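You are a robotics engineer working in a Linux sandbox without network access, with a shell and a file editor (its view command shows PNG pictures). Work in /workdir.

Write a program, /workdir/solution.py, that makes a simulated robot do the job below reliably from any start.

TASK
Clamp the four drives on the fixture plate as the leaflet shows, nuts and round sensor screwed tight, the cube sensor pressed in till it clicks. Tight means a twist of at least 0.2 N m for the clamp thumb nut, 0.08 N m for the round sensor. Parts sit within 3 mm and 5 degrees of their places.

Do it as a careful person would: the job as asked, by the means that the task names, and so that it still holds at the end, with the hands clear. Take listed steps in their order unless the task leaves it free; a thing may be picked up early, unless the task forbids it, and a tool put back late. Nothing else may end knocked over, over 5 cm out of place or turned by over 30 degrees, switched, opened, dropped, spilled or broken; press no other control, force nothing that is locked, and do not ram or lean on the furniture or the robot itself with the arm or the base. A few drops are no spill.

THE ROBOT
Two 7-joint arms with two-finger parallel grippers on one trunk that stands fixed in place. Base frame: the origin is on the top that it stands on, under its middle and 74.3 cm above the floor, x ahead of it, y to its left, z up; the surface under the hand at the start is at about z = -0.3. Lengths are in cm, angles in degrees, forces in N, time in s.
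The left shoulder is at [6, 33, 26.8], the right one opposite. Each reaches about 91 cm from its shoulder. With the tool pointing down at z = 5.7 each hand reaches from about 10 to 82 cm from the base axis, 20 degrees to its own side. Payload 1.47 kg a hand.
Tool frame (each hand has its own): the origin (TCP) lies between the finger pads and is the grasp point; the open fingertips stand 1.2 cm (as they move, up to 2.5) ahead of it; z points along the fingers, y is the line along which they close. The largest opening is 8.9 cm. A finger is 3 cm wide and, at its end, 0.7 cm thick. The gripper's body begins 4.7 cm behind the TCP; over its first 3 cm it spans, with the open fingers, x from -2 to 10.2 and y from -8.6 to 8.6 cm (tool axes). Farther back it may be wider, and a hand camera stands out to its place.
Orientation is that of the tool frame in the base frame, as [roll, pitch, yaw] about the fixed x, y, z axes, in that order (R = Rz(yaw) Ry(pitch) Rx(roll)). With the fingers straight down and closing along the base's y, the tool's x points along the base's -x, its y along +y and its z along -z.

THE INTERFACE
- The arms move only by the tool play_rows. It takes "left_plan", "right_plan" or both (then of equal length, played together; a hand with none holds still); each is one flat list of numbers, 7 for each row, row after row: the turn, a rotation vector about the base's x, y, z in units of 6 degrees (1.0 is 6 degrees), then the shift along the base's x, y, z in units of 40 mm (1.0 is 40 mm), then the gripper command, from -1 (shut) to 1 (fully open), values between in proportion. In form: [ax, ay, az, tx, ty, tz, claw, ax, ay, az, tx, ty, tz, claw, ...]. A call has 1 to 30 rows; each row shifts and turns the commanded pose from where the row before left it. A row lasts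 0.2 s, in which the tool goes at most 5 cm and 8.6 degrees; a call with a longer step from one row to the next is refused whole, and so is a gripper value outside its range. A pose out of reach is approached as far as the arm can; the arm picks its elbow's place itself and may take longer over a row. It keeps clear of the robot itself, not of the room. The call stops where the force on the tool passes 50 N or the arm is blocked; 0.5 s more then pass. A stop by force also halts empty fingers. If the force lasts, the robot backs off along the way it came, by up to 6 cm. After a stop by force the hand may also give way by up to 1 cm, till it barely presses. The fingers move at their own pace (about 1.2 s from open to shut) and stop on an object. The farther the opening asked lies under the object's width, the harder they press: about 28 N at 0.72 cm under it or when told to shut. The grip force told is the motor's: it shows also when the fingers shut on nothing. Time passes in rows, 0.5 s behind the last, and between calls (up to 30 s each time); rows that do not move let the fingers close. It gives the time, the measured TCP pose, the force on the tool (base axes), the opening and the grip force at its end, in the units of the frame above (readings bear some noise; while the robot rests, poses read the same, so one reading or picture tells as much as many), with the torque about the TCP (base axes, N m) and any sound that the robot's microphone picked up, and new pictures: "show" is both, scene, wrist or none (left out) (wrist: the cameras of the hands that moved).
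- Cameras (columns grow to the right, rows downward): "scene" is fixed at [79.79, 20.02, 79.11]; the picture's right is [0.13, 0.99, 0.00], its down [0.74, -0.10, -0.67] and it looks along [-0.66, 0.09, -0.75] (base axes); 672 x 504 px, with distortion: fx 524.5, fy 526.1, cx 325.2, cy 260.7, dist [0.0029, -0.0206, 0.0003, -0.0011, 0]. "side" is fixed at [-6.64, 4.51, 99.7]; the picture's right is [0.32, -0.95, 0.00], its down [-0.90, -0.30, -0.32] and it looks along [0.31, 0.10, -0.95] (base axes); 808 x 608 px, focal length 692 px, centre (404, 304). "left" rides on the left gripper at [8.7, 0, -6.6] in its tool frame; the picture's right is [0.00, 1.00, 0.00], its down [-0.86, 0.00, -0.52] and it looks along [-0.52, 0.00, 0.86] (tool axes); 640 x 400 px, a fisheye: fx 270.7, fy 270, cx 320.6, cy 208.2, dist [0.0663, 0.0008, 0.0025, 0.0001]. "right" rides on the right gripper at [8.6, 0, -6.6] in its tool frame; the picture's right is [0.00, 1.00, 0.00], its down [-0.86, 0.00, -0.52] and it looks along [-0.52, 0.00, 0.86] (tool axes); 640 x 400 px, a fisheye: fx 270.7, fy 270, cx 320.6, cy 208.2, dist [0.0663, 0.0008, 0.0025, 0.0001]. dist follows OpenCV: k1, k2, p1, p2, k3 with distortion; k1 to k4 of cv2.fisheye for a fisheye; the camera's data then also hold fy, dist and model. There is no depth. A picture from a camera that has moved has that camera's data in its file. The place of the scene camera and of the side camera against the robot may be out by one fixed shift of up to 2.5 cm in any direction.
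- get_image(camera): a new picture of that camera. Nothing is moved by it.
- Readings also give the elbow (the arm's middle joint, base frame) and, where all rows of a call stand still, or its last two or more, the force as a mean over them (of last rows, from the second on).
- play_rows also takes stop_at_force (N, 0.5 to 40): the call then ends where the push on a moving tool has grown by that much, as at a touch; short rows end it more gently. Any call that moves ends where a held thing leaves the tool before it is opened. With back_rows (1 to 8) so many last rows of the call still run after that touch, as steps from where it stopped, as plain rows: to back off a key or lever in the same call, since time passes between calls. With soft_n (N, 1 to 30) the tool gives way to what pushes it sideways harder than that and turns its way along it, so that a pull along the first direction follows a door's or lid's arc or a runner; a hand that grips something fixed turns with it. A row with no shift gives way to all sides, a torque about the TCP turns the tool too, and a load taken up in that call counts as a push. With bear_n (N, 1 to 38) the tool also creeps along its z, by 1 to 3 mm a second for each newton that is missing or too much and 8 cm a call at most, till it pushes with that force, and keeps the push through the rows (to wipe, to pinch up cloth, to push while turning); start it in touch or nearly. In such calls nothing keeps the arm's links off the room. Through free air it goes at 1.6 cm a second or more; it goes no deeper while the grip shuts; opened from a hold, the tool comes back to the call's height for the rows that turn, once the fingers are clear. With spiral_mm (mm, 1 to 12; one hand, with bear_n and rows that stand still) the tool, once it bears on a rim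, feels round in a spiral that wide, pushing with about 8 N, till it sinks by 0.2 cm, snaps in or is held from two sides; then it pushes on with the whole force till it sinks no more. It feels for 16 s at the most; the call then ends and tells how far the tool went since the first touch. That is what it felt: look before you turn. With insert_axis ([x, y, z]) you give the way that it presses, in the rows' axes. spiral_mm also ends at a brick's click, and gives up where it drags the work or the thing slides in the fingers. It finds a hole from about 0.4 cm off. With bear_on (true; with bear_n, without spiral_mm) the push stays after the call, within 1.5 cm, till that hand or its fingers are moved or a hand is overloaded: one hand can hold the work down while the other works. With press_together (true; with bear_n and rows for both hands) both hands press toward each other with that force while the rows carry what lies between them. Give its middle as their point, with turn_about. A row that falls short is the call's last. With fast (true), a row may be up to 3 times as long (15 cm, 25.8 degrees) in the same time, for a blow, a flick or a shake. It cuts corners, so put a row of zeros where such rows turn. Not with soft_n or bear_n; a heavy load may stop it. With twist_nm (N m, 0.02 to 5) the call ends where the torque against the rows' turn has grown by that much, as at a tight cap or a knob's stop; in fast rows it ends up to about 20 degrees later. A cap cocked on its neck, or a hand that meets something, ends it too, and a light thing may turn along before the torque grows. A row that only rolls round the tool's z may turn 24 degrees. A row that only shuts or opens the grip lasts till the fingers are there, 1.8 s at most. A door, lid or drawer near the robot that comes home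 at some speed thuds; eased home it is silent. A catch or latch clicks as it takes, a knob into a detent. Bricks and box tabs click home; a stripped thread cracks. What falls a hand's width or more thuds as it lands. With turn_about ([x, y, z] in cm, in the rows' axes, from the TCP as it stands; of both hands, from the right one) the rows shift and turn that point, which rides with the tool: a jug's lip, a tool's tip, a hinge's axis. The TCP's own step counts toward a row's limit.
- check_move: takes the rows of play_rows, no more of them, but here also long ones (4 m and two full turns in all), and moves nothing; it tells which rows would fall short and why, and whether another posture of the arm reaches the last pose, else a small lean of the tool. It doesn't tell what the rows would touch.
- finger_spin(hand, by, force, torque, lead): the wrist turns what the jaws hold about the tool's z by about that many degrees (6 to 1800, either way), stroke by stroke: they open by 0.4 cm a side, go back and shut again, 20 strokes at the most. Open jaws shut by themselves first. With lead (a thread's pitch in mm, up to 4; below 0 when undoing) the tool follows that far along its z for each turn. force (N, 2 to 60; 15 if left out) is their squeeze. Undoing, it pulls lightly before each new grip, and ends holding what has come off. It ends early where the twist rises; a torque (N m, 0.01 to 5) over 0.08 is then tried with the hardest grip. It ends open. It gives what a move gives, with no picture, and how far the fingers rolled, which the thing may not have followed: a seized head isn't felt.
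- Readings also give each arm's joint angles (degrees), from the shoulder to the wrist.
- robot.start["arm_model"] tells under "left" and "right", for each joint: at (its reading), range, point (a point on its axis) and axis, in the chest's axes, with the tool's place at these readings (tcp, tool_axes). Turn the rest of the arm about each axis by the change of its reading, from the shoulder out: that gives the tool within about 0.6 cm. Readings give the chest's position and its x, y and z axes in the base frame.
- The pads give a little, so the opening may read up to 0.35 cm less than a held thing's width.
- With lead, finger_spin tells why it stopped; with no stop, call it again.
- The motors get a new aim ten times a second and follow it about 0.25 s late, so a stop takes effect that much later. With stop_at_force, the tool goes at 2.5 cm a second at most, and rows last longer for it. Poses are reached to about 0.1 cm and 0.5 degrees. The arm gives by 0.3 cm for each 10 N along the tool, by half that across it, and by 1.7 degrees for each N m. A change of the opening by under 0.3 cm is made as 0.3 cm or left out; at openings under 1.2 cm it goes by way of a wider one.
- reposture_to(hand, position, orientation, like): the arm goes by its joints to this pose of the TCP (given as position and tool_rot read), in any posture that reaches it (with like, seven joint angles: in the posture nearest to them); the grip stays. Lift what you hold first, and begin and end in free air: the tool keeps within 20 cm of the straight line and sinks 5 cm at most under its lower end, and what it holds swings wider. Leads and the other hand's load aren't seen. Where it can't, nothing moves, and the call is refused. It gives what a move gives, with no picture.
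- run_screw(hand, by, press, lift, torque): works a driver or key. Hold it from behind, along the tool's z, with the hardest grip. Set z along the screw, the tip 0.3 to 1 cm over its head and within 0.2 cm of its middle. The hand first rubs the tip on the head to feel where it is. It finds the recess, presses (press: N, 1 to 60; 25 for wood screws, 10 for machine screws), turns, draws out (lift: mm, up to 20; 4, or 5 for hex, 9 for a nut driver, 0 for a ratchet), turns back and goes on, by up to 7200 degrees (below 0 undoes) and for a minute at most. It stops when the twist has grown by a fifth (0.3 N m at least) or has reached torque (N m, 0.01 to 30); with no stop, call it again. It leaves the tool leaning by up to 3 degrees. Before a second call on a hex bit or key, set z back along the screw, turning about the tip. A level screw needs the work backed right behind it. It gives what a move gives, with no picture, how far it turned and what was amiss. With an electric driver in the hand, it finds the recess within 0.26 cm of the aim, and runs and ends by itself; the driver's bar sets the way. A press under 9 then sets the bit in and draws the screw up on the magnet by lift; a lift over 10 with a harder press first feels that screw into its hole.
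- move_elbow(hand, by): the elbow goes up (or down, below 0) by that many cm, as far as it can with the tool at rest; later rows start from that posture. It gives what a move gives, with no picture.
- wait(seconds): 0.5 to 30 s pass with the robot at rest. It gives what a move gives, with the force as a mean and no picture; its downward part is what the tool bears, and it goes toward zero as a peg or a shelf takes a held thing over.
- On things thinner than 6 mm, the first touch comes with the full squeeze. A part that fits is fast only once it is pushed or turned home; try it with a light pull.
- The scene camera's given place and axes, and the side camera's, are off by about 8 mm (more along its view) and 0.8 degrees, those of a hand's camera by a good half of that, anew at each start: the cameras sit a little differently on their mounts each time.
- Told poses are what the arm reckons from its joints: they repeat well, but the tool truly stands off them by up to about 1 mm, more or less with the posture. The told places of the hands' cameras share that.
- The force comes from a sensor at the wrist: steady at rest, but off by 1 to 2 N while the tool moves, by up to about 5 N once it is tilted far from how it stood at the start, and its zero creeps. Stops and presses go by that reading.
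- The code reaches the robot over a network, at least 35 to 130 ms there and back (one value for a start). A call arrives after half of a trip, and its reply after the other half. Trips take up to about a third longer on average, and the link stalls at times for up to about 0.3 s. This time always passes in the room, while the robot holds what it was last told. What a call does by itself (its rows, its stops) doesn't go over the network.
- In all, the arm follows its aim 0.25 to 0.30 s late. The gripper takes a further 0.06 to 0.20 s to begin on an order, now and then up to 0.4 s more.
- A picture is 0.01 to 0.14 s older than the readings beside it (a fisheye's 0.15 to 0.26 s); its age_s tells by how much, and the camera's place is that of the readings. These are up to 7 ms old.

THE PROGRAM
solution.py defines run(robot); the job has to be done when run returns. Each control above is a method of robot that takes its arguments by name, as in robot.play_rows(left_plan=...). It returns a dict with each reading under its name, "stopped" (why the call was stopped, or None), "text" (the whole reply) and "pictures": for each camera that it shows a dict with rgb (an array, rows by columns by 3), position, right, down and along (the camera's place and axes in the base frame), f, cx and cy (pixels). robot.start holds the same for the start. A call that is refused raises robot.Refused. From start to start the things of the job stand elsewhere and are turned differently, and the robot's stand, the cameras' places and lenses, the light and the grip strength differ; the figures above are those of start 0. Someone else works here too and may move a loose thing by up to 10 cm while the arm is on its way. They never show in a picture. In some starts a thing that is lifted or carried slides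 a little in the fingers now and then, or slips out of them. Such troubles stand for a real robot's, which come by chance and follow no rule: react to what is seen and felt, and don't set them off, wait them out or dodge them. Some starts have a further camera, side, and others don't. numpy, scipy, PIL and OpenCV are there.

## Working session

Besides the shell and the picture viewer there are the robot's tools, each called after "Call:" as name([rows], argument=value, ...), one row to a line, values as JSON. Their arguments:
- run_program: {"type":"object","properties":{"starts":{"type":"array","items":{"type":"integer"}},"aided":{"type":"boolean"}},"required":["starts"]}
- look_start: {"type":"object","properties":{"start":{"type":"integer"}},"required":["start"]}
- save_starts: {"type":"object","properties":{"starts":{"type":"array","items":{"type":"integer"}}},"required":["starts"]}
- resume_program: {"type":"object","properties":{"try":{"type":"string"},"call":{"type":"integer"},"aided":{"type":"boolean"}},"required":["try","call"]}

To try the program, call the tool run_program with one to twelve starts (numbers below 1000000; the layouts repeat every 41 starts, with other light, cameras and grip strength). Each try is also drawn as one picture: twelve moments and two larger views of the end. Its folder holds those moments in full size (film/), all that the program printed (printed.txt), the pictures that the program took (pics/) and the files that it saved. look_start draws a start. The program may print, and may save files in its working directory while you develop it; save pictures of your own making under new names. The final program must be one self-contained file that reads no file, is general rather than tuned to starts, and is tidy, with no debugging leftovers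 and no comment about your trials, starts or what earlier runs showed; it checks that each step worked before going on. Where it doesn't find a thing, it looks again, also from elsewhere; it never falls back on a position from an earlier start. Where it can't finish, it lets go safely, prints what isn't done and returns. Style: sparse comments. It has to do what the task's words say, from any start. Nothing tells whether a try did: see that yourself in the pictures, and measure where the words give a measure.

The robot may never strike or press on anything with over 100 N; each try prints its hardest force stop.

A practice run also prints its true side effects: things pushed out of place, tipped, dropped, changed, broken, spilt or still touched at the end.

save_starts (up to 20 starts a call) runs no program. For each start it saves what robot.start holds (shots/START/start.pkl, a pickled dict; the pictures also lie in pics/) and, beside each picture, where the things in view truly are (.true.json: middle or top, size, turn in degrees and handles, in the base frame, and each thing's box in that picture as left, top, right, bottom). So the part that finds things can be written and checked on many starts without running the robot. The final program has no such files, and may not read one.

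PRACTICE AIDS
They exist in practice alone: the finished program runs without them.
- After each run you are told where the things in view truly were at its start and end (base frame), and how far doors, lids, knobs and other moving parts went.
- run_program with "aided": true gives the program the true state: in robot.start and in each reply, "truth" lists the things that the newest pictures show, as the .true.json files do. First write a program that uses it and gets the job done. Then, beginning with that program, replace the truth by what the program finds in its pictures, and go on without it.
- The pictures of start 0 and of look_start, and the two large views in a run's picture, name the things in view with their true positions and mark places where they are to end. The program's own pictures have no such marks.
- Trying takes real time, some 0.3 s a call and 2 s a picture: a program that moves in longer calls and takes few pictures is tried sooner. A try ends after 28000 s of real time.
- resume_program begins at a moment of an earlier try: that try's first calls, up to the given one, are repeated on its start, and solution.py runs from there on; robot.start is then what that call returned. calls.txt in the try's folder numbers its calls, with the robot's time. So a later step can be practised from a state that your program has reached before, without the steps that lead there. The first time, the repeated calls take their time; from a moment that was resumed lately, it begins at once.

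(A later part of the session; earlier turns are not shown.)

```bash
cd /workdir && cat src/h_finding.py src/k_grasps.py
```

```text
from g_motion import *  #dev


# ---------------------------------------------------------------- finding things

LAYER = 0.6
# Each kind's telling paint, the least score of a true fit, and the sides that can face up, the usual one first.
LOOKS = {
    "plate": ("pale", 0.35, [Z]),
    "board": ("dark", 0.45, [Z]),
    "rack": ("dark", 0.35, [Z]),
    "comb": ("cream", 0.35, [Z, Y, -Y, -Z, X, -X]),
    "bar": ("pale", 0.42, [Z, -Z, Y, X]),
    "sleeve": ("black", 0.3, [Z, X]),
    "nut": ("brass", 0.35, [Z, -Z, X]),
    "round": ("red", 0.25, [unit((0, 1, -0.05)), Z]),
    "cube": ("purple", 0.3, [X, Z]),
    **{colour: ("brass" if colour == "yellow" else colour, 0.35, [Z, X, -X, Y, -Y]) for colour in DRIVES},
}
# Turns after which a part looks nearly the same.
DOUBLES = {
    "plate": [turn(Z, 180)],
    "comb": [turn(Z, 180)],
    "nut": [turn(X, 180)],
    "round": [turn(Y, 180)],
    "cube": [turn(X, 90), turn(X, 180), turn(X, 270), turn(Y, 90), turn(Y, 270)],
    **dict.fromkeys(DRIVES, [turn(Z, 180)]),
}


def resting(shape, up):
    """The shape's pose with this side up, over the origin and touching z = 0."""
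    T = pose(R=Rotation.align_vectors([Z], [up])[0].as_matrix()) @ pose(-shape.centre)
    return shift(z=-apply(T, shape.corners)[:, 2].min()) @ T


def on_grid(level):
    return np.dstack([GRID, np.full(GRID.shape[:2], level)])


class Census:
    """For points over the bench, the share of some views in which they show each paint."""

    def __init__(self, views, world):
        self.views, self.world, self.level = views, world, world.level
        self.sights, self.shares = {}, {}

    def sight(self, layer):
        if layer not in self.sights:
            P, self.sights[layer] = on_grid(self.level + layer * LAYER), []
            for view in self.views:
                pixels = view.project(P)
                weight = view.lookup(view.open_area, pixels) * view.frames(pixels) * np.minimum(40 / norm(P - view.eye), 1.3) ** 3
                self.sights[layer].append((np.float32(pixels), np.float32(weight)))
        return self.sights[layer]

    def share(self, paint, layer):
        if (paint, layer) not in self.shares:
            sights = self.sight(layer)
            shown = sum(view.lookup(view.masks[paint], pixels) * weight for view, (pixels, weight) in zip(self.views, sights))
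            self.shares[paint, layer] = shown / (sum(weight for _, weight in sights) + 0.3)
        return self.shares[paint, layer]

    def guesses(self, part, up, base, area, count):
        """The poses, with this side up at this height, at which the colours suit a part best."""
        shape, paint, rng = part.shape, LOOKS[part.kind][0], np.random.default_rng(0)
        T = shift(z=base) @ resting(shape, up)
        P, N = apply(T, shape.skin), shape.skin_normals @ T[:3, :3].T
        top = P[shape.skin_paints == paint, 2].max()
        upper = (N[:, 2] > 0.5) | ((N[:, 2] > -0.1) & (P[:, 2] > base + 2.5))
        inside = rng.permutation(np.flatnonzero(upper & np.isin(shape.skin_paints, list(self.views[0].masks))))[:70]
        ring = (P + 0.8 * N)[(np.abs(N[:, 2]) < 0.5) & (P[:, 2] <= top)]
        ring = ring[body_distance(apply(inv(T), ring) - shape.centre, shape.half, shape.is_round) > 0.5]
        ring = rng.permutation(ring)[:50] * [1, 1, 0] + top * Z
        probes = [(P[i], shape.skin_paints[i], 1 / len(inside)) for i in inside] + [(p, paint, -0.8 / len(ring)) for p in ring]

        likely = ndimage.maximum_filter(self.share(paint, round(top / LAYER)), 2 * int(shape.half.max()) + 3)
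        cells = np.argwhere(area & (likely > min(0.35, 0.6 * likely[area].max(initial=0))))
        yaws = np.arange(0, 360, 7.5 if np.ptp(P[:, :2]) > 5 else 22.5)
        scores = np.zeros((len(cells), len(yaws)), np.float32)
        for point, probe_paint, weight in probes:
            padded = np.pad(self.share(probe_paint, round(point[2] / LAYER)), 40)
            steps = np.round((spin(2, np.radians(yaws)) @ point)[:, :2] / CELL).astype(int)
            stride = [padded.shape[1], 1]
            scores += weight * padded.ravel()[((cells + 40) @ stride)[:, None] + steps @ stride]
        found = []
        while len(found) < count and scores.max(initial=0) > 0.08:
            i, k = np.unravel_index(scores.argmax(), scores.shape)
            found.append((scores[i, k], flat(*GRID[tuple(cells[i])], self.world.level, yaws[k]) @ T))
            alike = (np.abs(wrap(yaws - yaws[k], 180)) < 35) | (shape.is_round and abs(up[2]) > 0.5)
            scores[np.ix_(norm(cells - cells[i]) * CELL < max(1.5, 0.5 * shape.half.max()), alike)] = 0
        return found

    def best_views(self, part, T, count=4):
        P, others = apply(T, part.shape.skin[::len(part.shape.skin) // 40]), self.world.around(part)
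        worth = [view.sees(P, others).mean() / norm(view.eye - P.mean(0)) ** 2 for view in self.views]
        return [self.views[i] for i in np.argsort(worth)[::-1][:count]]

    def find(self, part, ups=None, bases=(0.0,), near=None, within=16.0):
        """Looks for a part where no other one stands; sets its pose and tells whether it was found."""
        world, (_, least, sides) = self.world, LOOKS[part.kind]
        P, others = on_grid(world.level + 1), world.around(part)
        area = (world.leaflet_distance(P) > 0) & (world.robot_distance(P) > 0)
        if near is not None:
            area &= norm(GRID - near[:2]) < within
        for twin, _ in others:
            if twin.kind == part.kind:
                area &= norm(GRID - twin.centre[:2]) > 1.5
        guesses = sorted((g for up in ups or sides[:1] for base in bases for g in self.guesses(part, up, base, area, 4)),
                         key=lambda guess: -guess[0])
        spread = leeway(0.3, 0.3, 8 / part.shape.half.max(), min(10, 20 / part.shape.half.max()))
        fits = [Fit(self.best_views(part, T), part.shape, T, spread, others)
                for score, T in guesses[:12] if score > 0.5 * guesses[0][0]]
        fits = [f for f in fits if f.evidence > 15]
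        if not fits:
            return False
        best = max(fits, key=lambda f: f.score)
        best = settle_double(self.best_views(part, best.pose, 7), part, best.pose, others)
        self.note = [round(float(g[0]), 2) for g in guesses[:3]], [round(float(f.score), 2) for f in fits], best  #dev
        if best.score < least:
            return False
        part.pose = best.pose
        return True


def settle_double(views, part, T, others):
    """The best fit among the poses in which a part looks nearly the same."""
    spread = leeway(0.12, 0.12, 4 / part.shape.half.max(), 4 / part.shape.half.max())
    pivot = 0.79 * Z if part.kind == "cube" else 1.3 * Z if part.kind == "nut" else part.shape.centre
    fits = [Fit(views, part.shape, T @ about(pivot, double), spread, others) for double in [np.eye(4)] + DOUBLES.get(part.kind, [])]
    settle_double.note = sorted(round(f.total) for f in fits)[::-1][:2]  #dev
    return max(fits, key=lambda f: f.total)


def find_leaflets(cloud, level):
    """The foot and half width of each leaflet, from points of the room that lie on its slope."""
    height = cloud[:, 2] - level
    feet = (cloud[:, :2] - np.outer(height * np.tan(np.radians(LEAFLET_LEAN)), [1, 0]))[(height > 1) & (height < LEAFLET_HEIGHT)]
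    feet = feet[(feet[:, 0] > 36) & (feet[:, 0] < 66) & (np.abs(feet[:, 1] - 20) < 80)]
    leaflets = []
    while True:
        best = np.zeros(len(feet), bool)
        for slope in np.tan(np.radians(np.arange(-12, 13))):
            x = feet[:, 0] - slope * feet[:, 1]
            counts = np.histogram2d(x, feet[:, 1], [np.arange(10, 90, 0.25), np.arange(-60, 101)])[0]
            counts = ndimage.uniform_filter(counts, (3, 41), mode="constant")
            i, j = np.unravel_index(counts.argmax(), counts.shape)
            best = max(best, (np.abs(x - 10.125 - 0.25 * i) < 0.5) & (np.abs(feet[:, 1] + 59.5 - j) < 21), key=np.sum)
        if best.sum() < 15:
            return leaflets
        low, high = np.percentile(feet[best, 1], [1, 99])
        slope, x = np.polyfit(feet[best, 1] - (low + high) / 2, feet[best, 0], 1)
        foot = flat(x, (low + high) / 2, 0, -np.degrees(np.arctan(slope)))
        leaflets.append((foot, max(LEAFLET_WIDTH - (high - low) / 2, LEAFLET_WIDTH / 2) + 1.5))
        feet = feet[np.abs(feet[:, 1] - foot[1, 3]) > LEAFLET_WIDTH / 2]


def map_bench(census):
    """Notes where the bench is bare and where unknown things stand on it."""
    world = census.world
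    P = on_grid(world.level + 0.3)
    shown = ndimage.binary_opening(census.share("bench", 0) > 0.22, iterations=2)
    known = np.zeros_like(shown)
    for part in world.placed():
        known |= part.distance(P) < 1.2
    patches, _ = ndimage.label((shown | known) & (world.leaflet_distance(P) > 0))
    outline = cv2.convexHull(np.int32(np.argwhere(patches == np.bincount(patches[patches > 0]).argmax())[:, ::-1]))
    bench = cv2.fillConvexPoly(np.zeros(shown.shape, np.uint8), outline, 1) > 0
    strange = bench & ~shown & ~known & (world.leaflet_distance(P) > 1) & (world.robot_distance(P) > 1)
    strange = ndimage.binary_opening(strange, np.ones((4, 4)))
    world.clutter = ndimage.distance_transform_edt(~strange) * CELL - CELL / 2
    world.bare = ndimage.distance_transform_edt(bench & ~strange) * CELL
from h_finding import *  #dev


# ---------------------------------------------------------------- choosing grasps

CARRY_HEIGHT = 14.0


class Grasp:
    """A pose of the tool in a part's frame, given by where the fingertips end."""

    def __init__(self, tip, approach, closing, width, spare, cost):
        self.tool = pose(tip - approach * tip_reach(width), np.c_[np.cross(closing, approach), closing, approach])
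        self.width, self.opening, self.cost = width, min(width + spare, FULL_OPENING), cost


# For upright parts: ways round, width, lowest height of the pads, spare opening, shifts along the pads, leans.
ANY_WAY = tuple(range(0, 360, 30))
HOLDS = {
    "comb": ((0, 180), 2.0, 1.1, (1.2, 0.7), (0, -2.6, 2.6), (0, -15, 15, -30, 30)),
    "bar": ((0, 180), 3.0, 0.25, (1.2, 0.7), (0, -2.5, 2.5), (0, -12, 12, -25, 25)),
    "sleeve": (ANY_WAY, 1.8, 4.6, (1.2,), (0,), (0, -20, 20)),
    "nut": (ANY_WAY, 2.66, 0.5, (1.2, 0.7), (0,), (0,)),
    "round": (ANY_WAY, 1.6, 1.0, (1.2,), (0,), (0,)),
    "cube": ((0, 90, 180, 270), 1.6, 0.65, (1.2,), (0,), (0,)),
    **dict.fromkeys(DRIVES, ((90, 270), 0.7, 4.7, (0.65,), (0, -2, 2), (0, -15, 15, -30, 30))),
}


def upright_grasps(part):
    ways, width, floor, spares, offsets, leans = HOLDS[part.kind]
    for way, spare, offset, lean in itertools.product(ways, spares, offsets, np.radians(leans)):
        along, closing = turn(Z, way)[:3, :2].T
        yield Grasp(along * (offset + 0.7 * np.sin(lean)) + Z * (floor + 1.5 * abs(np.sin(lean))),
                    along * np.sin(lean) - Z * np.cos(lean), closing, width, spare,
                    1.2 * abs(offset) + 8 * abs(lean) + 3 * (spares[0] - spare))


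def extent(shape, direction):
    reach = shape.corners @ direction
    return reach.min(), reach.max()


def turning_grasps(part, up, new_up):
    """Slanted grasps with which a part can be set down on another side."""
    (floor, top), (new_floor, new_top) = extent(part.shape, up), extent(part.shape, new_up)
    width = np.ptp(extent(part.shape, np.cross(up, new_up)))
    for side, slant, cost in ((1, 34, 0), (1, 27, 1.5), (-1, 56, 0.5), (-1, 63, 2)):
        s, c = np.sin(np.radians(slant)), np.cos(np.radians(slant))
        tip = (up * max(floor + 0.25 + 1.5 * s, (floor + top) / 2 - c, top - 3.5)
               + new_up * max(new_floor + 0.2 + 1.5 * c, (new_floor + new_top) / 2 - 1.5 * s - c))
        yield Grasp(tip, -c * up - s * new_up, side * np.cross(new_up, up), width, 1.2, cost)


def shifting_grasps(part, up):
    """Grasps that need only be good enough to carry a part, as it lies, to a better spot."""
    shape = part.shape
    first = X if abs(up[2]) > 0.5 else Z
    floor, top = extent(shape, up)
    for way in ANY_WAY if shape.is_round and abs(up[2]) > 0.5 else (0, 90, 180, 270):
        along = apply(turn(up, way), first)
        closing = np.cross(up, along)
        sides, ends = extent(shape, closing), extent(shape, along)
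        if np.ptp(sides) > 7.5:
            continue
        for depth, offset, lean in itertools.product((2.2, 0.9), (0, -1, 1), np.radians((0, -20, 20, -40, 40))):
            out = offset * np.clip(0.3 * np.ptp(ends), 1.0, 4.0)
            tip = (along * (np.mean(ends) + out + 0.7 * np.sin(lean)) + closing * np.mean(sides)
                   + up * (max(floor + 0.2, top - depth) + 1.5 * abs(np.sin(lean))))
            yield Grasp(tip, along * np.sin(lean) - up * np.cos(lean), closing, np.ptp(sides), 0.9,
                        2 * abs(offset) + 8 * abs(lean) + 2 * (depth < 1) + 3 * abs(closing[2]))


def raised(T, world, part=None, held=None):
    """The pose straight above at which the fingers, and what they hold, pass over everything."""
    lowest = T[2, 3] - 2.5 if part is None else apply(T @ held, part.shape.corners)[:, 2].min()
    return shift(z=max(world.level + CARRY_HEIGHT - lowest, 0)) @ T


def crowding(world, T, grasp, without):
    """How tight the hand sits between other things; infinite where it does not fit."""
    cost = 0.0
    for P, least, ample, lowest in zip(hand_points((grasp.width, grasp.opening)), (0.12, 0.45), (0.6, 1.5), (0.0, 0.7)):
        P = apply(T, P)
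        room = min(world.distance(P, without, 2.0).min(), world.robot_distance(P[::3]).min() - 1)
        if room < least or P[:, 2].min() < world.level + lowest:
            return np.inf
        cost += 5 * max(0, 1 - room / ample) ** 2
    return cost


def choose(hands, part, grasps, goals, sweep=0):
    """The best hand, grasp and goal for bringing a part to one of the goals (pose, cost), or None."""
    world, options, known = hands[0].world, [], {}
    swings = [turn(Z, a) for a in np.linspace(-sweep, sweep, 5 if sweep else 1)]
    for grasp in grasps:
        cost = grasp.cost + crowding(world, part.pose @ grasp.tool, grasp, [part])
        if np.isfinite(cost):
            options += [(cost + extra + gap(part.pose, goal)[1] / 150 + 1.0 * i, hand, grasp, goal)
                        for goal, extra in goals for i, hand in enumerate(hands)]

    def once(measure, hand, grasp, T):
        key = (measure, hand, grasp.opening, *T.round(2).ravel())
        if key not in known:
            known[key] = measure(hand, grasp, T)
        return known[key]

    def strain(hand, grasp, T):
        return hand.postures([raised(T, world, part, inv(grasp.tool)), T])[1].min(initial=np.inf)

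    def room(hand, grasp, T):
        return max(crowding(world, T @ swing, grasp, [part]) for swing in swings)

    best, least = None, np.inf
    for cost, hand, grasp, goal in sorted(options, key=lambda option: option[0]):
        for measure, user, where in ((strain, hand, part.pose), (room, None, goal), (strain, hand, goal)):
            if cost < least - 1:
                cost += once(measure, user, grasp, where @ grasp.tool)
        if cost < least - 1:
            best, least = (hand, grasp, goal), cost
    return best
```

```bash
cd /workdir && cat dev_log.py dev_truth.py x2.py x3.py dv.py t10.py t3.py tr.py
```

```text
import time as _time, pickle as _pickle
_call = Hand.call
DEV={'n':0,'data':[],'log':open('log.txt','w'),'t0':_time.time()}
def log(*a):
    print(*a,file=DEV['log'],flush=True)
def _logged(self, control, **a):
    DEV['n']+=1
    try: r=_call(self, control, **a)
    except self.robot.Refused as e:
        log('   REFUSED',control,e,np.round(a.get('like',0)),np.round(a.get('position',0),1)); raise
    if control not in('get_image',):
        L=self.readings;h=self.name
        known=('time_s','chest','left_','right_')
        extra=[l for l in r['text'].split('\n') if not l.startswith(known) and 'joints allow' not in l]
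        o={k:v for k,v in a.items() if not k.endswith('plan') and k not in('position','orientation','like','hand','seconds')}
        n=len(a.get(h+'_plan',[]))//7
        if control!='wait' or extra or DEV.get('all'):
            log(f"   #{DEV['n']} {L['time_s']} {h[0]} {control[:6]}{n or ''} {o or ''} p{L[h+'_position']} r{L[h+'_tool_rot']} F{L[h+'_wrist_force']} T{L[h+'_wrist_torque']} w{L[h+'_gripper_width']}/{L[h+'_gripper_force']}".replace(', ',',').replace("'",''),
              ('q'+str(np.round(L[h+'_joint angles']).astype(int).tolist()).replace(' ','')+' d%.0f'%np.abs(self.joints-a['like']).max()) if control=='reposture_to' else '',' | '.join(extra))
    else:
        c=a['camera']
        DEV['data'].append(dict(n=DEV['n'],tag=DEV.get('tag'),hand=self.name,camera=c,pic=r['pictures'][c],tool=self.pose,opening=self.opening,
             q={k.name:k.joints for k in (self,self.other)},truth=r.get('truth'),load=self.load and self.load.name,held=self.held,mount=self.mount,level=self.world.level,
             parts={p.name:(p.kind,None if p.pose is None else p.pose.copy()) for p in self.world.parts}))
    return r
Hand.call=_logged
def dump():
    _pickle.dump(DEV['data'],open('views.pkl','wb'))
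TRUE_KINDS={'fixture plate':'plate','comb block':'comb','red test drive':'red','yellow test drive':'yellow','blue test drive':'blue','green test drive':'green',
 'spacer sleeve':'sleeve','clamp bar':'bar','clamp thumb nut':'nut','round sensor':'round','cube sensor':'cube','peg board':'board'}
def true_pose(t,cube_turn=0):
    k=TRUE_KINDS[t['name']];T=flat(*t['centre'],t['yaw'])
    if t['tilt']>45: T=T@(turn(X,t['tilt']) if k!='cube' else turn(Z,cube_turn)@turn(Y,t['tilt']))
    return T@pose(-SHAPES[k].centre-(k=='board')*.8*Z)
def true_world(things):
    W=World();n={}
    for t in things:
        k=TRUE_KINDS.get(t['name'])
        if k:
            n[k]=n.get(k,0)+1;p=Part(k,k+str(n[k]));p.pose=true_pose(t);W.parts.append(p)
            if k=='plate': W.level=t['foot_top_z'][0]
    P={p.name:p for p in W.parts}
    if 'board1' not in P:
        b=P['board1']=Part('board','board1');b.pose=pose((P['sleeve1'].pose[:3,3]+P['sleeve2'].pose[:3,3])/2,P['sleeve1'].pose[:3,:3])@shift(0,-6.2,-.6);W.parts.append(b)
    r=Part('rack','rack1');r.pose=P['red1'].pose@shift(-1.3,0,-.6);W.parts.append(r)
    occ=np.zeros(GRID.shape[:2],bool);W.leaflets=[(flat(52,0,0,0),99)]
    for t in things:
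        if t['name']=='drive fixture leaflet': W.leaflets=[(flat(*t['centre'][:2],0,t['yaw']+90)@shift(-t['size'][1]/2),99)]
        elif t['name'] not in TRUE_KINDS and 'leaflet' not in t['name'] and 'drive' not in t['name']:
            L=(GRID-t['centre'][:2])@turn(Z,t['yaw'])[:2,:2];occ|=(np.abs(L)<np.array(t['size'][:2])/2+1).all(-1)
    L=apply(inv(P['board1'].pose),np.concatenate([GRID,GRID[...,:1]*0],-1));occ|=(L[...,0]>10)&(np.abs(L[...,1])<10)
    occ|=GRID[...,1]>max(42,max(p.pose[1,3] for p in W.parts)+3)
    W.clutter=ndimage.distance_transform_edt(~occ)*CELL
    return W
def seats(kind):
    if kind=='comb': return [flat(0,-POCKET_Y,PLATE_TOP,0),flat(0,POCKET_Y,PLATE_TOP,180)]
    if kind in DRIVES: return [shift(SLOTS[DRIVES.index(kind)],0,PLATE_TOP+SLOT_FLOOR)]
    top=COLLAR_TOP+SLEEVE_LENGTH
    if kind=='sleeve': return [shift(x,0,COLLAR_TOP) for x in(-STUD_X,STUD_X)]
    if kind=='bar': return [shift(z=top)]
    if kind=='nut': return [shift(x,0,top+BAR_THICKNESS) for x in(-STUD_X,STUD_X)]
    if kind=='cube': return [shift(z=top+BAR_THICKNESS)]
    return [shift(*BOSS,BOSS_TOP)]
def ways(kind): return {'bar':(0,180),'cube':(0,90,180,270),'nut':ANY_WAY,'round':range(0,360,15),'sleeve':ANY_WAY}.get(kind,(0,))
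def spots(W,part):
    P=np.array([(x,y,W.level+.3) for x in np.arange(18,48,1.5) for y in np.arange(-20,70,1.5)])
    d=np.minimum(np.minimum(W.distance(P,[part],10),W.robot_distance(P)-6),9);c=(9-d)*.6+norm(P-part.centre)/20;out=[]
    for i in np.argsort(c):
        if d[i]>3 and all(norm(P[i]-q)>5 for q,_ in out): out.append((P[i],c[i]))
    return out[:6]
def camera_pose(x,y,z,yaw,lean=22):
    return flat(x,y,z,yaw)@DOWN@turn(Y,lean)@shift(-8.6,0,6.5)
SURVEY={'left':[(28,60,38,10,12),(33,44,38,-85,14),(46,40,38,180,5),(44,16,36,160,5),(32,16,36,80,14),(24,8,36,-10,12)],
        'right':[(26,-12,36,10,12),(26,-4,36,-70,14),(45,-8,36,180,5),(34,12,34,120,8),(22,2,34,60,14)]}
def run(robot):
    R=dict(robot.start);W=World();H={h:Hand(robot,h,R,W) for h in HANDS};H['left'].other=H['right'];H['right'].other=H['left'];D=[]
    for h in ('right','left'):
        a=H[h];a.other.park()
        for i,v in enumerate(SURVEY[h]):
            try: a.travel([camera_pose(*v)])
            except Trouble as e: print(e);continue
            a.rest();r=a.call('get_image',camera=h)
    dump()
import traceback
def run(robot):
    try: main(robot)
    except Exception: log(traceback.format_exc());print(traceback.format_exc()[-600:])
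    dump()
def main(robot):
    R=dict(robot.start);W=true_world(robot.start['truth']);H=[Hand(robot,h,R,W) for h in HANDS];H[0].other,H[1].other=H[1],H[0]
    P={p.name:p for p in W.parts}
    def see(h,p,tag):
        DEV['tag']=(p.name,tag);F=h.rest();r=h.call('get_image',camera=h.name)
        here=apply(h.pose@h.held,p.shape.centre) if h.load is p else p.centre
        c=[t for t in r['truth'] if TRUE_KINDS.get(t['name'])==p.kind]
        t=min(c,key=lambda t:norm(t['centre']-here)) if c else None
        log(' see',p.name,tag,'F',F,'off',t and ((t['centre']-here).round(2),t['centre'],t['yaw'],t['tilt']))
        if t and p.kind=='plate': p.pose=true_pose(t)
        return np.array(t['centre'])-here if t else np.zeros(3)
    def settle(h,T):
        h.line(T)
    def move(p,plan,entry,keep=False):
        h,g,goal=plan;log('==',p.name,h.name,g.cost);H.sort(key=lambda k:k is not h)
        h.other.park();T=p.pose@g.tool;held=inv(g.tool)
        h.travel([raised(T,W,p,held),T]);h.grip(g.opening)
        d=see(h,p,'hover')
        if norm(d)>.3: log('MOVED');p.pose=pose(d)@p.pose;T=p.pose@g.tool
        h.line(shift(z=4)@T);d=see(h,p,'near')
        if norm(d)>.3:
            log('MOVED');h.line(raised(T,W,p,held));p.pose=pose(d)@p.pose;T=p.pose@g.tool;h.line(raised(T,W,p,held));h.line(shift(z=4)@T);see(h,p,'near')
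        h.line(T,2.5,stop_at_force=6);see(h,p,'at')
        h.grip(0);h.load,h.held,p.pose=p,held,None;see(h,p,'shut')
        h.line(shift(z=2.5)@T,3);h.line(raised(T,W,p,held));d=see(h,p,'lifted')
        if norm(d)>3: raise Trouble('lost')
        T=goal@g.tool;h.travel([raised(T,W,p,held),T]);d=see(h,p,'carried')
        if norm(d)>3: raise Trouble('lost')
        if norm(d)>.15: T=pose(-d)@T
        settle(h,shift(z=entry+.7)@T);see(h,p,'above')
        r=h.line(shift(z=-.2)@T,1.5,stop_at_force=4);see(h,p,'down');short=h.pose[2,3]-T[2,3];log(' short',round(short,2))
        if short>.2 and not keep:
            h.play([np.zeros(6)]*5,bear_n=10,spiral_mm=3);see(h,p,'spiral')
            h.line(shift(z=T[2,3]-.2-h.pose[2,3])@h.pose,1.5,stop_at_force=6);log(' short',round(h.pose[2,3]-T[2,3],2))
        if keep: keep(h,p,T)
        h.grip(g.opening);h.load=None;p.pose=goal;see(h,p,'open')
        h.line(shift(z=4)@h.pose,6);d=see(h,p,'left');p.pose=pose(d)@goal
        h.line(raised(h.pose,W));see(h,p,'high')
    def screw(torque,lead):
        def f(h,p,T):
            if p.kind=='nut':
              for i in range(5):
                r=h.call('finger_spin',hand=h.name,by=360 if i==0 else 1800,torque=torque,lead=lead);see(h,p,'spun');see(h,P['plate1'],'spun')
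                if r['stopped']: break
            else:
              for i in range(20):
                if i: h.asked=2.5;h.play([[0,0,wrap(yaw_of(T)+45-yaw_of(h.pose))/5,0,0,0]]*5)
                r=h.call('finger_spin',hand=h.name,by=90 if i else 45,torque=torque,lead=lead);see(h,p,'spun')
                if r['stopped']: break
              see(h,P['plate1'],'spun')
        return f
    def press(h,p,T):
        h.play([np.zeros(6)]*10,bear_n=15);see(h,p,'press15')
        h.play([np.zeros(6)]*10,bear_n=35);see(h,p,'press35')
    h=H[1];h.rest();E=[]
    for i in range(14): h.play([np.zeros(6)]*2);E.append(untwist(h.pose@DOWN))
    for i in range(10): h.play([[0,0,0,0,0,1],[0,0,0,0,0,-1]]);E.append(untwist(h.pose@DOWN))
    log('NOISE',((np.array(E)-E[0])*[100,100,100,573,573,573]).round().astype(int).T.tolist())
    for name in 'round1 comb1 comb2 red1 yellow1 blue1 green1 sleeve1 sleeve2 bar1 nut1 nut2 cube1'.split():
        p=P[name]
        for _ in range(2):
          if tilt_of(p.pose)>45:
            up=unit(p.pose[2,:3]*[1,1,0])
            b=choose(H,p,list(turning_grasps(p,up,Z)),[(flat(*q[:2],W.level,y),c) for q,c in spots(W,p) for y in ANY_WAY])
            b=b or choose(H,p,list(shifting_grasps(p,up)),[(flat(*q[:2],p.pose[2,3],y-np.degrees(np.arctan2(p.pose[1,2],p.pose[0,2])))@pose(R=p.pose[:3,:3]),c) for q,c in [((42,8),0)] for y in (90,)])
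            move(p,b,0)
        S=P['plate1'].pose@seats(p.kind)[int(name[-1])-1]
        b=choose(H,p,list(upright_grasps(p)),[(S@turn(Z,y),0) for y in ways(p.kind)],40 if p.kind in('nut','round') else 0)
        move(p,b,{'comb':.4,'sleeve':10,'bar':2.7,'nut':1.5,'cube':.4,'round':.5}.get(p.kind,2.2),{'nut':screw(.3,1.25),'round':screw(.12,.8),'cube':press}.get(p.kind))
import sys,pickle,time,glob,os;sys.path.insert(0,'src')
import importlib
globals().update({k:v for k,v in importlib.import_module(sorted(os.path.basename(f)[:-3] for f in glob.glob('src/[a-z]_*.py'))[-1]).__dict__.items() if not k.startswith('__')})
from d_vision import *
from mont import mont
import tr
exec(open('dev_truth.py').read())
np.set_printoptions(linewidth=200,suppress=True,precision=3)
class Rb: start=pickle.load(open('shots/0/start.pkl','rb'))
def load(path,told_mount=False):
    D=pickle.load(open(path+'/views.pkl','rb'));R=dict(Rb.start);W=World();H={h:Hand(Rb,h,R,W) for h in HANDS};H['left'].other=H['right'];H['right'].other=H['left'];V=[]
    for d in D:
        h=d['hand'];a=H[h]
        for k in HANDS: R[k+'_joint angles']=d['q'][k]
        R[h+'_position']=d['tool'][:3,3];R[h+'_tool_rot']=Rotation.from_matrix(d['tool'][:3,:3]).as_euler('xyz',degrees=True);R[h+'_gripper_width']=d['opening']
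        a.load=d['load'] and Part(d['parts'][d['load']][0],d['load']);a.held=d['held']
        if told_mount: a.mount=d['mount'];a.gains=d.get('gains',a.gains)
        v=View(d['pic'],a);v.d=d;V.append(v)
    for a in H.values(): a.load=None
    return W,H,V
def things(V):
    out=[]
    for v in V:
        for t in v.d['truth'] or []:
            if not any(t['name']==o['name'] and norm(np.subtract(t['centre'],o['centre']))<.3 for o in out): out.append(t)
    return out
def overlay(v,shape,T,others=(),size=380,half=None,found=False):
    o=Outline(v,shape,T,others,0)
    u=v.project(apply(T,shape.corners)) if not o.count else o.pixels
    c=(u.min(0)+u.max(0))/2;half=half or np.ptp(u,axis=0).max()/2+8;k=size/2/half
    im=cv2.warpAffine((255*(v.rgb[...,::-1]/255.)**.7).astype(np.uint8),np.array([[k,0,size/2-k*c[0]],[0,k,size/2-k*c[1]]]),(size,size),flags=cv2.INTER_CUBIC)
    if o.count:
        for p,a in zip(o.pixels,o.agreement(np.zeros(6),1).max(1)): cv2.circle(im,tuple((((p-c)*k+size/2)*16).astype(int).tolist()),14,(0,255,0) if a>.4 else (0,0,255),-1,cv2.LINE_AA,4)
    return im
from dv import *
ims=[]
for s in map(int,sys.argv[2:]):
    W,H,V=load(f'runs/010_start{s}');t0=time.time();cloud=calibrate(V)
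    TT=things(V);TW=true_world(TT)
    W.leaflets=find_leaflets(cloud,W.level);C=Census(V,W);out=[]
    for k in 'plate yellow blue red green board bar comb comb sleeve sleeve nut nut round cube'.split():
        p=Part(k,k);W.parts.append(p);t=time.time();ok=C.find(p,bases=(.6,) if k in DRIVES+('sleeve',) else (0,));f=C.note[2];p.pose=f.pose
        if k=='plate': W.level=p.pose[2,3]
        q=min([q for q in TW.parts if q.kind==k],key=lambda q:norm(q.centre-p.centre))
        ang=np.degrees(np.arccos(min(1,p.pose[:3,2]@q.pose[:3,2]))) if p.shape.is_round or k=='cube' else gap(p.pose,q.pose)[1]
        ang=abs(wrap(ang,{'bar':180,'board':180,'cube':90}.get(k,360)));d=norm(q.centre-p.centre)
        bad=not ok or d>.25 or ang>8
        if sys.argv[1]=='v' or bad: print('  ','BAD' if bad else '',s,k,ok,(p.centre-q.centre).round(2),'%.1f'%ang,C.note[:2],'e%.2f p%.2f'%(f.edges,f.paint),settle_double.note,'%.1fs'%(time.time()-t))
        out.append('%s %.2f'%(k[:3],f.score)+('/%d'%-np.diff(settle_double.note)[0] if k in DOUBLES else ''))
    W.leaflets=find_leaflets(cloud,W.level);map_bench(Census(V,W))
    print(s,'lev %.2f'%(W.level-TW.level),' '.join(out),'leaf',[(*apply(inv(TW.leaflets[0][0]),T[:3,3])[:2].round(1).tolist(),round(yaw_of(T)-yaw_of(TW.leaflets[0][0])),round(w)) for T,w in W.leaflets],'%.0fs'%(time.time()-t0),flush=True)
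    ims.append(np.uint8(np.dstack([C.share('bench',0)*255,(W.bare>0)*90+(W.leaflet_distance(on_grid(W.level))<0)*120,(W.clutter<0)*255])))
mont(ims,f'v/map{sys.argv[2]}.png',4)
import sys,pickle,time;sys.path.insert(0,'src')
from k_grasps import *
exec(open('dev_truth.py').read())
import tr
class Rb: pass
def why(p,G,goals):
    G=list(G);ok=[g for g in G if np.isfinite(crowding(W,p.pose@g.tool,g,[p]))]
    if not ok:
        best=(-9,)
        for g in G:
            r=[]
            for i,Pt in enumerate(hand_points((g.width,g.opening))):
                Pt=apply(p.pose@g.tool,Pt);m=(.12,.45)[i]
                r+=[(W.distance(Pt,W.parts).min()-m,i,'wall/clutter'),(W.robot_distance(Pt).min()-1-m,i,'robot'),(Pt[:,2].min()-W.level-(0,.7)[i],i,'table')]
                r+=[(W.distance(Pt,[o for o in W.parts if o is not q]).min()-m+1e-3,i,q.name) for q in W.parts if q is not p]
            best=max(best,min(r))
        return 'NONE(pick %.2f %d %s)'%best
    if not goals: return 'NONE(nospot)'
    if not any(len(h.postures([raised(p.pose@g.tool,W,p,inv(g.tool)),p.pose@g.tool])[0]) for g in ok for h in H): return 'NONE(reach %s)'%p.centre[:2].round()
    return 'NONE(place)'
for s in map(int,sys.argv[1:]):
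    rb=Rb();rb.start=pickle.load(open(f'shots/{s}/start.pkl','rb'));R=dict(rb.start)
    try: W=true_world(tr.truth(s))
    except KeyError as e: print(s,'missing',e);continue
    H=[Hand(rb,h,R,W) for h in HANDS];H[0].other,H[1].other=H[1],H[0]
    for h in HANDS: R[h+'_joint angles']=[-75,-35,0,110,0,105,0]
    P={p.name:p for p in W.parts};out=[];t0=time.time()
    for name in 'round1 comb1 comb2 red1 yellow1 blue1 green1 sleeve1 sleeve2 bar1 nut1 nut2 cube1'.split():
        if name not in P: out.append(name+'?');continue
        p=P[name]
        if tilt_of(p.pose)>45:
            up=unit(p.pose[2,:3]*[1,1,0])
            b=choose(H,p,list(turning_grasps(p,up,Z)),[(flat(*q[:2],W.level,y),c) for q,c in spots(W,p) for y in ANY_WAY])
            out.append('^'+(b[0].name[0]+'%.1f'%b[1].cost if b else why(p,turning_grasps(p,up,Z),spots(W,p))));p.pose=b[2] if b else flat(*spots(W,p)[0][0][:2],W.level,0)
        S=P['plate1'].pose@seats(p.kind)[int(name[-1])-1]
        b=choose(H,p,list(upright_grasps(p)),[(S@turn(Z,y),0) for y in ways(p.kind)],40 if p.kind in('nut','round') else 0)
        out.append(name[:2]+':'+(b[0].name[0]+('%.1f'%b[1].cost if b[1].cost else '') if b else why(p,upright_grasps(p),[1])));p.pose=S
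    print(s,' '.join(o for o in out if 'NONE' in o),round(time.time()-t0),flush=True)
import json,glob,pickle,os
def truth(s):
    out=[]
    for f in sorted(glob.glob(f'shots/{s}/pics/000_*.true.json')):
        for t in json.load(open(f))['things']:
            if not any(t['name']==o['name'] and t['centre']==o['centre'] for o in out): out.append(t)
    return out
```

View /workdir/start0/pics/000_scene.png

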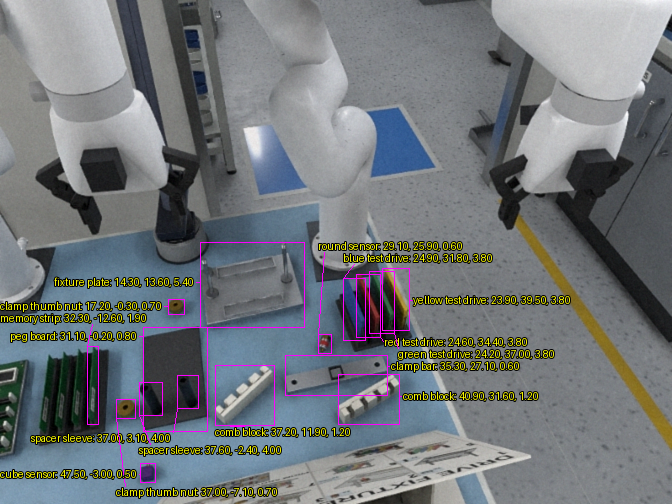

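```bash
cd /workdir && export OMP_NUM_THREADS=1 && (timeout 500 python3 t3.py 2 3 4 9 10 11 13 & timeout 500 python3 t3.py 15 16 19 20 21 23 24; wait); tail -30 runs/009_start1/log.txt | cut -c1-260
```

```text
2 ^NONE(pick -1.24 1 sleeve2) 5
15 ^NONE(pick -2.55 1 robot) 7
3 ^NONE(pick -0.67 1 sleeve2) 5
16 nu:NONE(pick -0.69 1 robot) nu:NONE(pick -0.12 0 wall/clutter) ^NONE(reach [15. 13.]) 4
4 co:NONE(place) ^NONE(pick -0.84 1 comb1) 3
19 ^NONE(pick -5.30 1 wall/clutter) 5
9 ^NONE(pick -0.45 1 wall/clutter) ba:NONE(pick -0.61 1 blue1) nu:NONE(pick -0.30 0 wall/clutter) 4
10 ^NONE(pick -0.39 1 wall/clutter) nu:NONE(pick -0.74 1 robot) 3
20 nu:NONE(pick -0.12 0 wall/clutter) ^NONE(pick -4.03 1 wall/clutter) 5
11  6
21 ^NONE(pick -0.30 1 nut2) 9
13 ^NONE(pick -0.84 1 comb2) 6
23 nu:NONE(pick -1.08 1 robot) ^NONE(pick -0.75 1 yellow1) 4
24 ^NONE(pick -0.60 1 wall/clutter) ^NONE(pick -0.92 1 wall/clutter) 6
   #245 359.9 r repost  p[37.09,20.39,25.27] r[-176.7,7.6,1.3] F[0.5,-0.3,-0.6] T[0.04,0.08,-0.01] w0.68/28.0 q[48,32,12,70,2,80,58] d0 
   #246 361.5 r repost  p[19.13,12.25,21.02] r[179.9,14.8,62.0] F[-0.1,-0.5,-0.6] T[0.07,0.01,-0.02] w0.68/27.3 q[58,13,16,102,-1,80,12] d1 
 see red1 carried F [ 0.  -0.4 -1. ] off (array([0.01, 0.09, 0.04]), [19.0, 12.0, 17.1], -28.0, 0)
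   #249 364.1 r play_r4  p[19.15,12.33,11.53] r[179.9,14.9,62.0] F[0.2,-0.3,-0.6] T[0.05,0.03,-0.03] w0.68/27.8  
 see red1 above F [ 0.1 -0.3 -0.9] off (array([0.05, 0.08, 0.06]), [19.0, 12.0, 7.7], -28.0, 0)
   #252 366.4 r play_r11 {stop_at_force: 4} p[19.16,12.36,11.26] r[179.9,15.0,62.0] F[0.0,-0.7,-0.1] T[0.05,0.02,-0.02] w0.68/27.9  stopped in row 3 (right hand): the force on the tool changed by as much as was asked; the commanded pose now lies on the row's l
 see red1 down F [ 0.2 -0.6 -0.3] off (array([0.04, 0.13, 0.05]), [19.0, 12.1, 7.4], -28.0, 0)
 short 2.68
   #255 384.7 r play_r5 {bear_n: 10,spiral_mm: 3} p[19.13,12.09,11.27] r[179.9,14.7,61.7] F[0.0,1.7,6.3] T[-0.07,0.18,-0.07] w0.68/28.2  the right tool went since the first touch: [0.0, -0.28, -0.02]
 see red1 spiral F [0.  1.5 6.4] off (array([0.06, 0.09, 0.04]), [19.0, 11.8, 7.4], -28.0, 0)
   #258 386.9 r play_r10 {stop_at_force: 6} p[19.13,11.94,11.25] r[179.9,14.8,62.2] F[0.1,-0.8,0.5] T[0.06,0.0,-0.03] w0.71/27.9  stopped in row 3 (right hand): the force on the tool changed by as much as was asked; the commanded pose now lies on the row's lin
 short 2.67
   #259 388.1 r play_r1  p[19.05,11.88,11.25] r[179.9,14.8,62.2] F[0.0,-0.5,-0.2] T[0.08,0.01,-0.02] w1.33/0.1  
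 see red1 open F [ 0.  -0.4 -0.2] off (array([-0.06, -0.23,  2.72]), [18.9, 11.7, 7.4], -28.0, 0)
   #262 390.6 r play_r4  p[19.12,11.81,15.25] r[179.9,14.7,62.2] F[0.1,-0.6,-0.5] T[0.08,0.03,-0.01] w1.33/0.1  
 see red1 left F [ 0.3 -0.5 -0.4] off (array([-0.06, -0.23,  2.72]), [18.9, 11.7, 7.4], -28.0, 0)
   #265 392.5 r play_r1  p[19.15,11.88,16.04] r[179.9,14.7,62.2] F[0.1,-0.2,-0.3] T[0.06,0.02,0.0] w1.33/0.1  
 see red1 high F [-0.2 -0.5 -0.2] off (array([0., 0., 0.]), [18.9, 11.7, 7.4], -28.0, 0)
Traceback (most recent call last):
  File "solution.py", line 854, in run
    try: main(robot)
         ~~~~^^^^^^^
  File "solution.py", line 925, in main
    move(p,b,{'comb':.4,'sleeve':10,'bar':2.7,'nut':1.5,'cube':.4,'round':.5}.get(p.kind,2.2),{'nut':screw(.3,1.25),'round':screw(.12,.8),'cube':press}.get(p.kind))
    ~~~~^^^^^^^^^^^^^^^^^^^^^^^^^^^^^^^^^^^^^^^^^^^^^^^^^^^^^^^^^^^^^^^^^^^^^^^^^^^^^^^^^^^^^^^^^^^^^^^^^^^^^^^^^^^^^^^^^^^^^^^^^^^^^^^^^^^^^^^^^^^^^^^^^^^^^^^^^^^^
  File "solution.py", line 871, in move
    h,g,goal=plan;log('==',p.name,h.name,g.cost);H.sort(key=lambda k:k is not h)
    ^^^^^^^^
TypeError: cannot unpack non-iterable NoneType object
```

```bash
cd /workdir && grep NOISE runs/009_start1/log.txt; grep -n "short\|==" runs/009_start1/log.txt | head -30; grep -m3 "stopped in row" runs/009_start1/log.txt
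```

```text
NOISE [[0, 0, 0, 0, 0, 0, 0, 0, 0, 0, 0, 0, 0, 0, 0, 0, -1, -1, -4, -2, -5, -5, -4, -3], [0, 0, 0, 0, 0, 0, 0, 0, 0, 0, 0, 0, 0, 0, 1, 2, 2, 3, 2, 5, -1, -2, -2, -1], [0, 0, 0, 0, 0, 0, 0, 0, 0, 0, 0, 0, 0, 0, 2, -1, 3, 1, 11, 2, 6, 8, 5, 3], [0, 0, 0, 0, 0, 0, 0, 0, 0, 0, 0, 0, 0, 0, 0, 0, 0, 0, 1, 1, 1, 1, 1, 1], [0, 0, 0, 0, 0, 0, 0, 0, 0, 0, 0, 0, 0, 0, 0, 0, 0, 0, 0, 0, 0, 0, 0, 0], [0, 0, 0, 0, 0, 0, 0, 0, 0, 0, 0, 0, 0, 0, 0, 0, 0, 0, 0, 0, 0, 0, 0, 0]]
26:== round1 right 1.5
46: short 0.08
53:== round1 right 0.0
72: short 0.91
118:== comb1 right 2.0943951023931953
137: short 0.69
141: short 0.43
148:== comb2 right 0.0
167: short 0.93
171: short 0.56
178:== red1 right 2.0943951023931953
198: short 2.68
202: short 2.67
217:    h,g,goal=plan;log('==',p.name,h.name,g.cost);H.sort(key=lambda k:k is not h)
   #85 89.4 r play_r5 {stop_at_force: 4} p[26.53,2.07,5.93] r[180.0,0.0,61.9] F[-0.3,-0.5,-0.2] T[0.09,-0.04,-0.01] w1.55/27.6  stopped in row 3 (right hand): the force on the tool changed by as much as was asked; the commanded pose now lies on the row's line, as far along as the tool got
   #173 265.0 r play_r5 {stop_at_force: 4} p[20.53,5.61,4.88] r[-179.8,14.9,-27.7] F[0.2,-1.0,-1.0] T[0.13,0.04,-0.05] w2.01/27.5  stopped in row 4 (right hand): the force on the tool changed by as much as was asked; the commanded pose now lies on the row's line, as far along as the tool got
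   #179 285.6 r play_r3 {stop_at_force: 6} p[19.69,5.74,4.64] r[-179.6,15.3,-28.8] F[0.7,-0.3,0.2] T[0.12,0.04,-0.03] w2.01/27.7  stopped in row 3 (right hand): the force on the tool changed by as much as was asked; the commanded pose now lies on the row's line, as far along as the tool got
```

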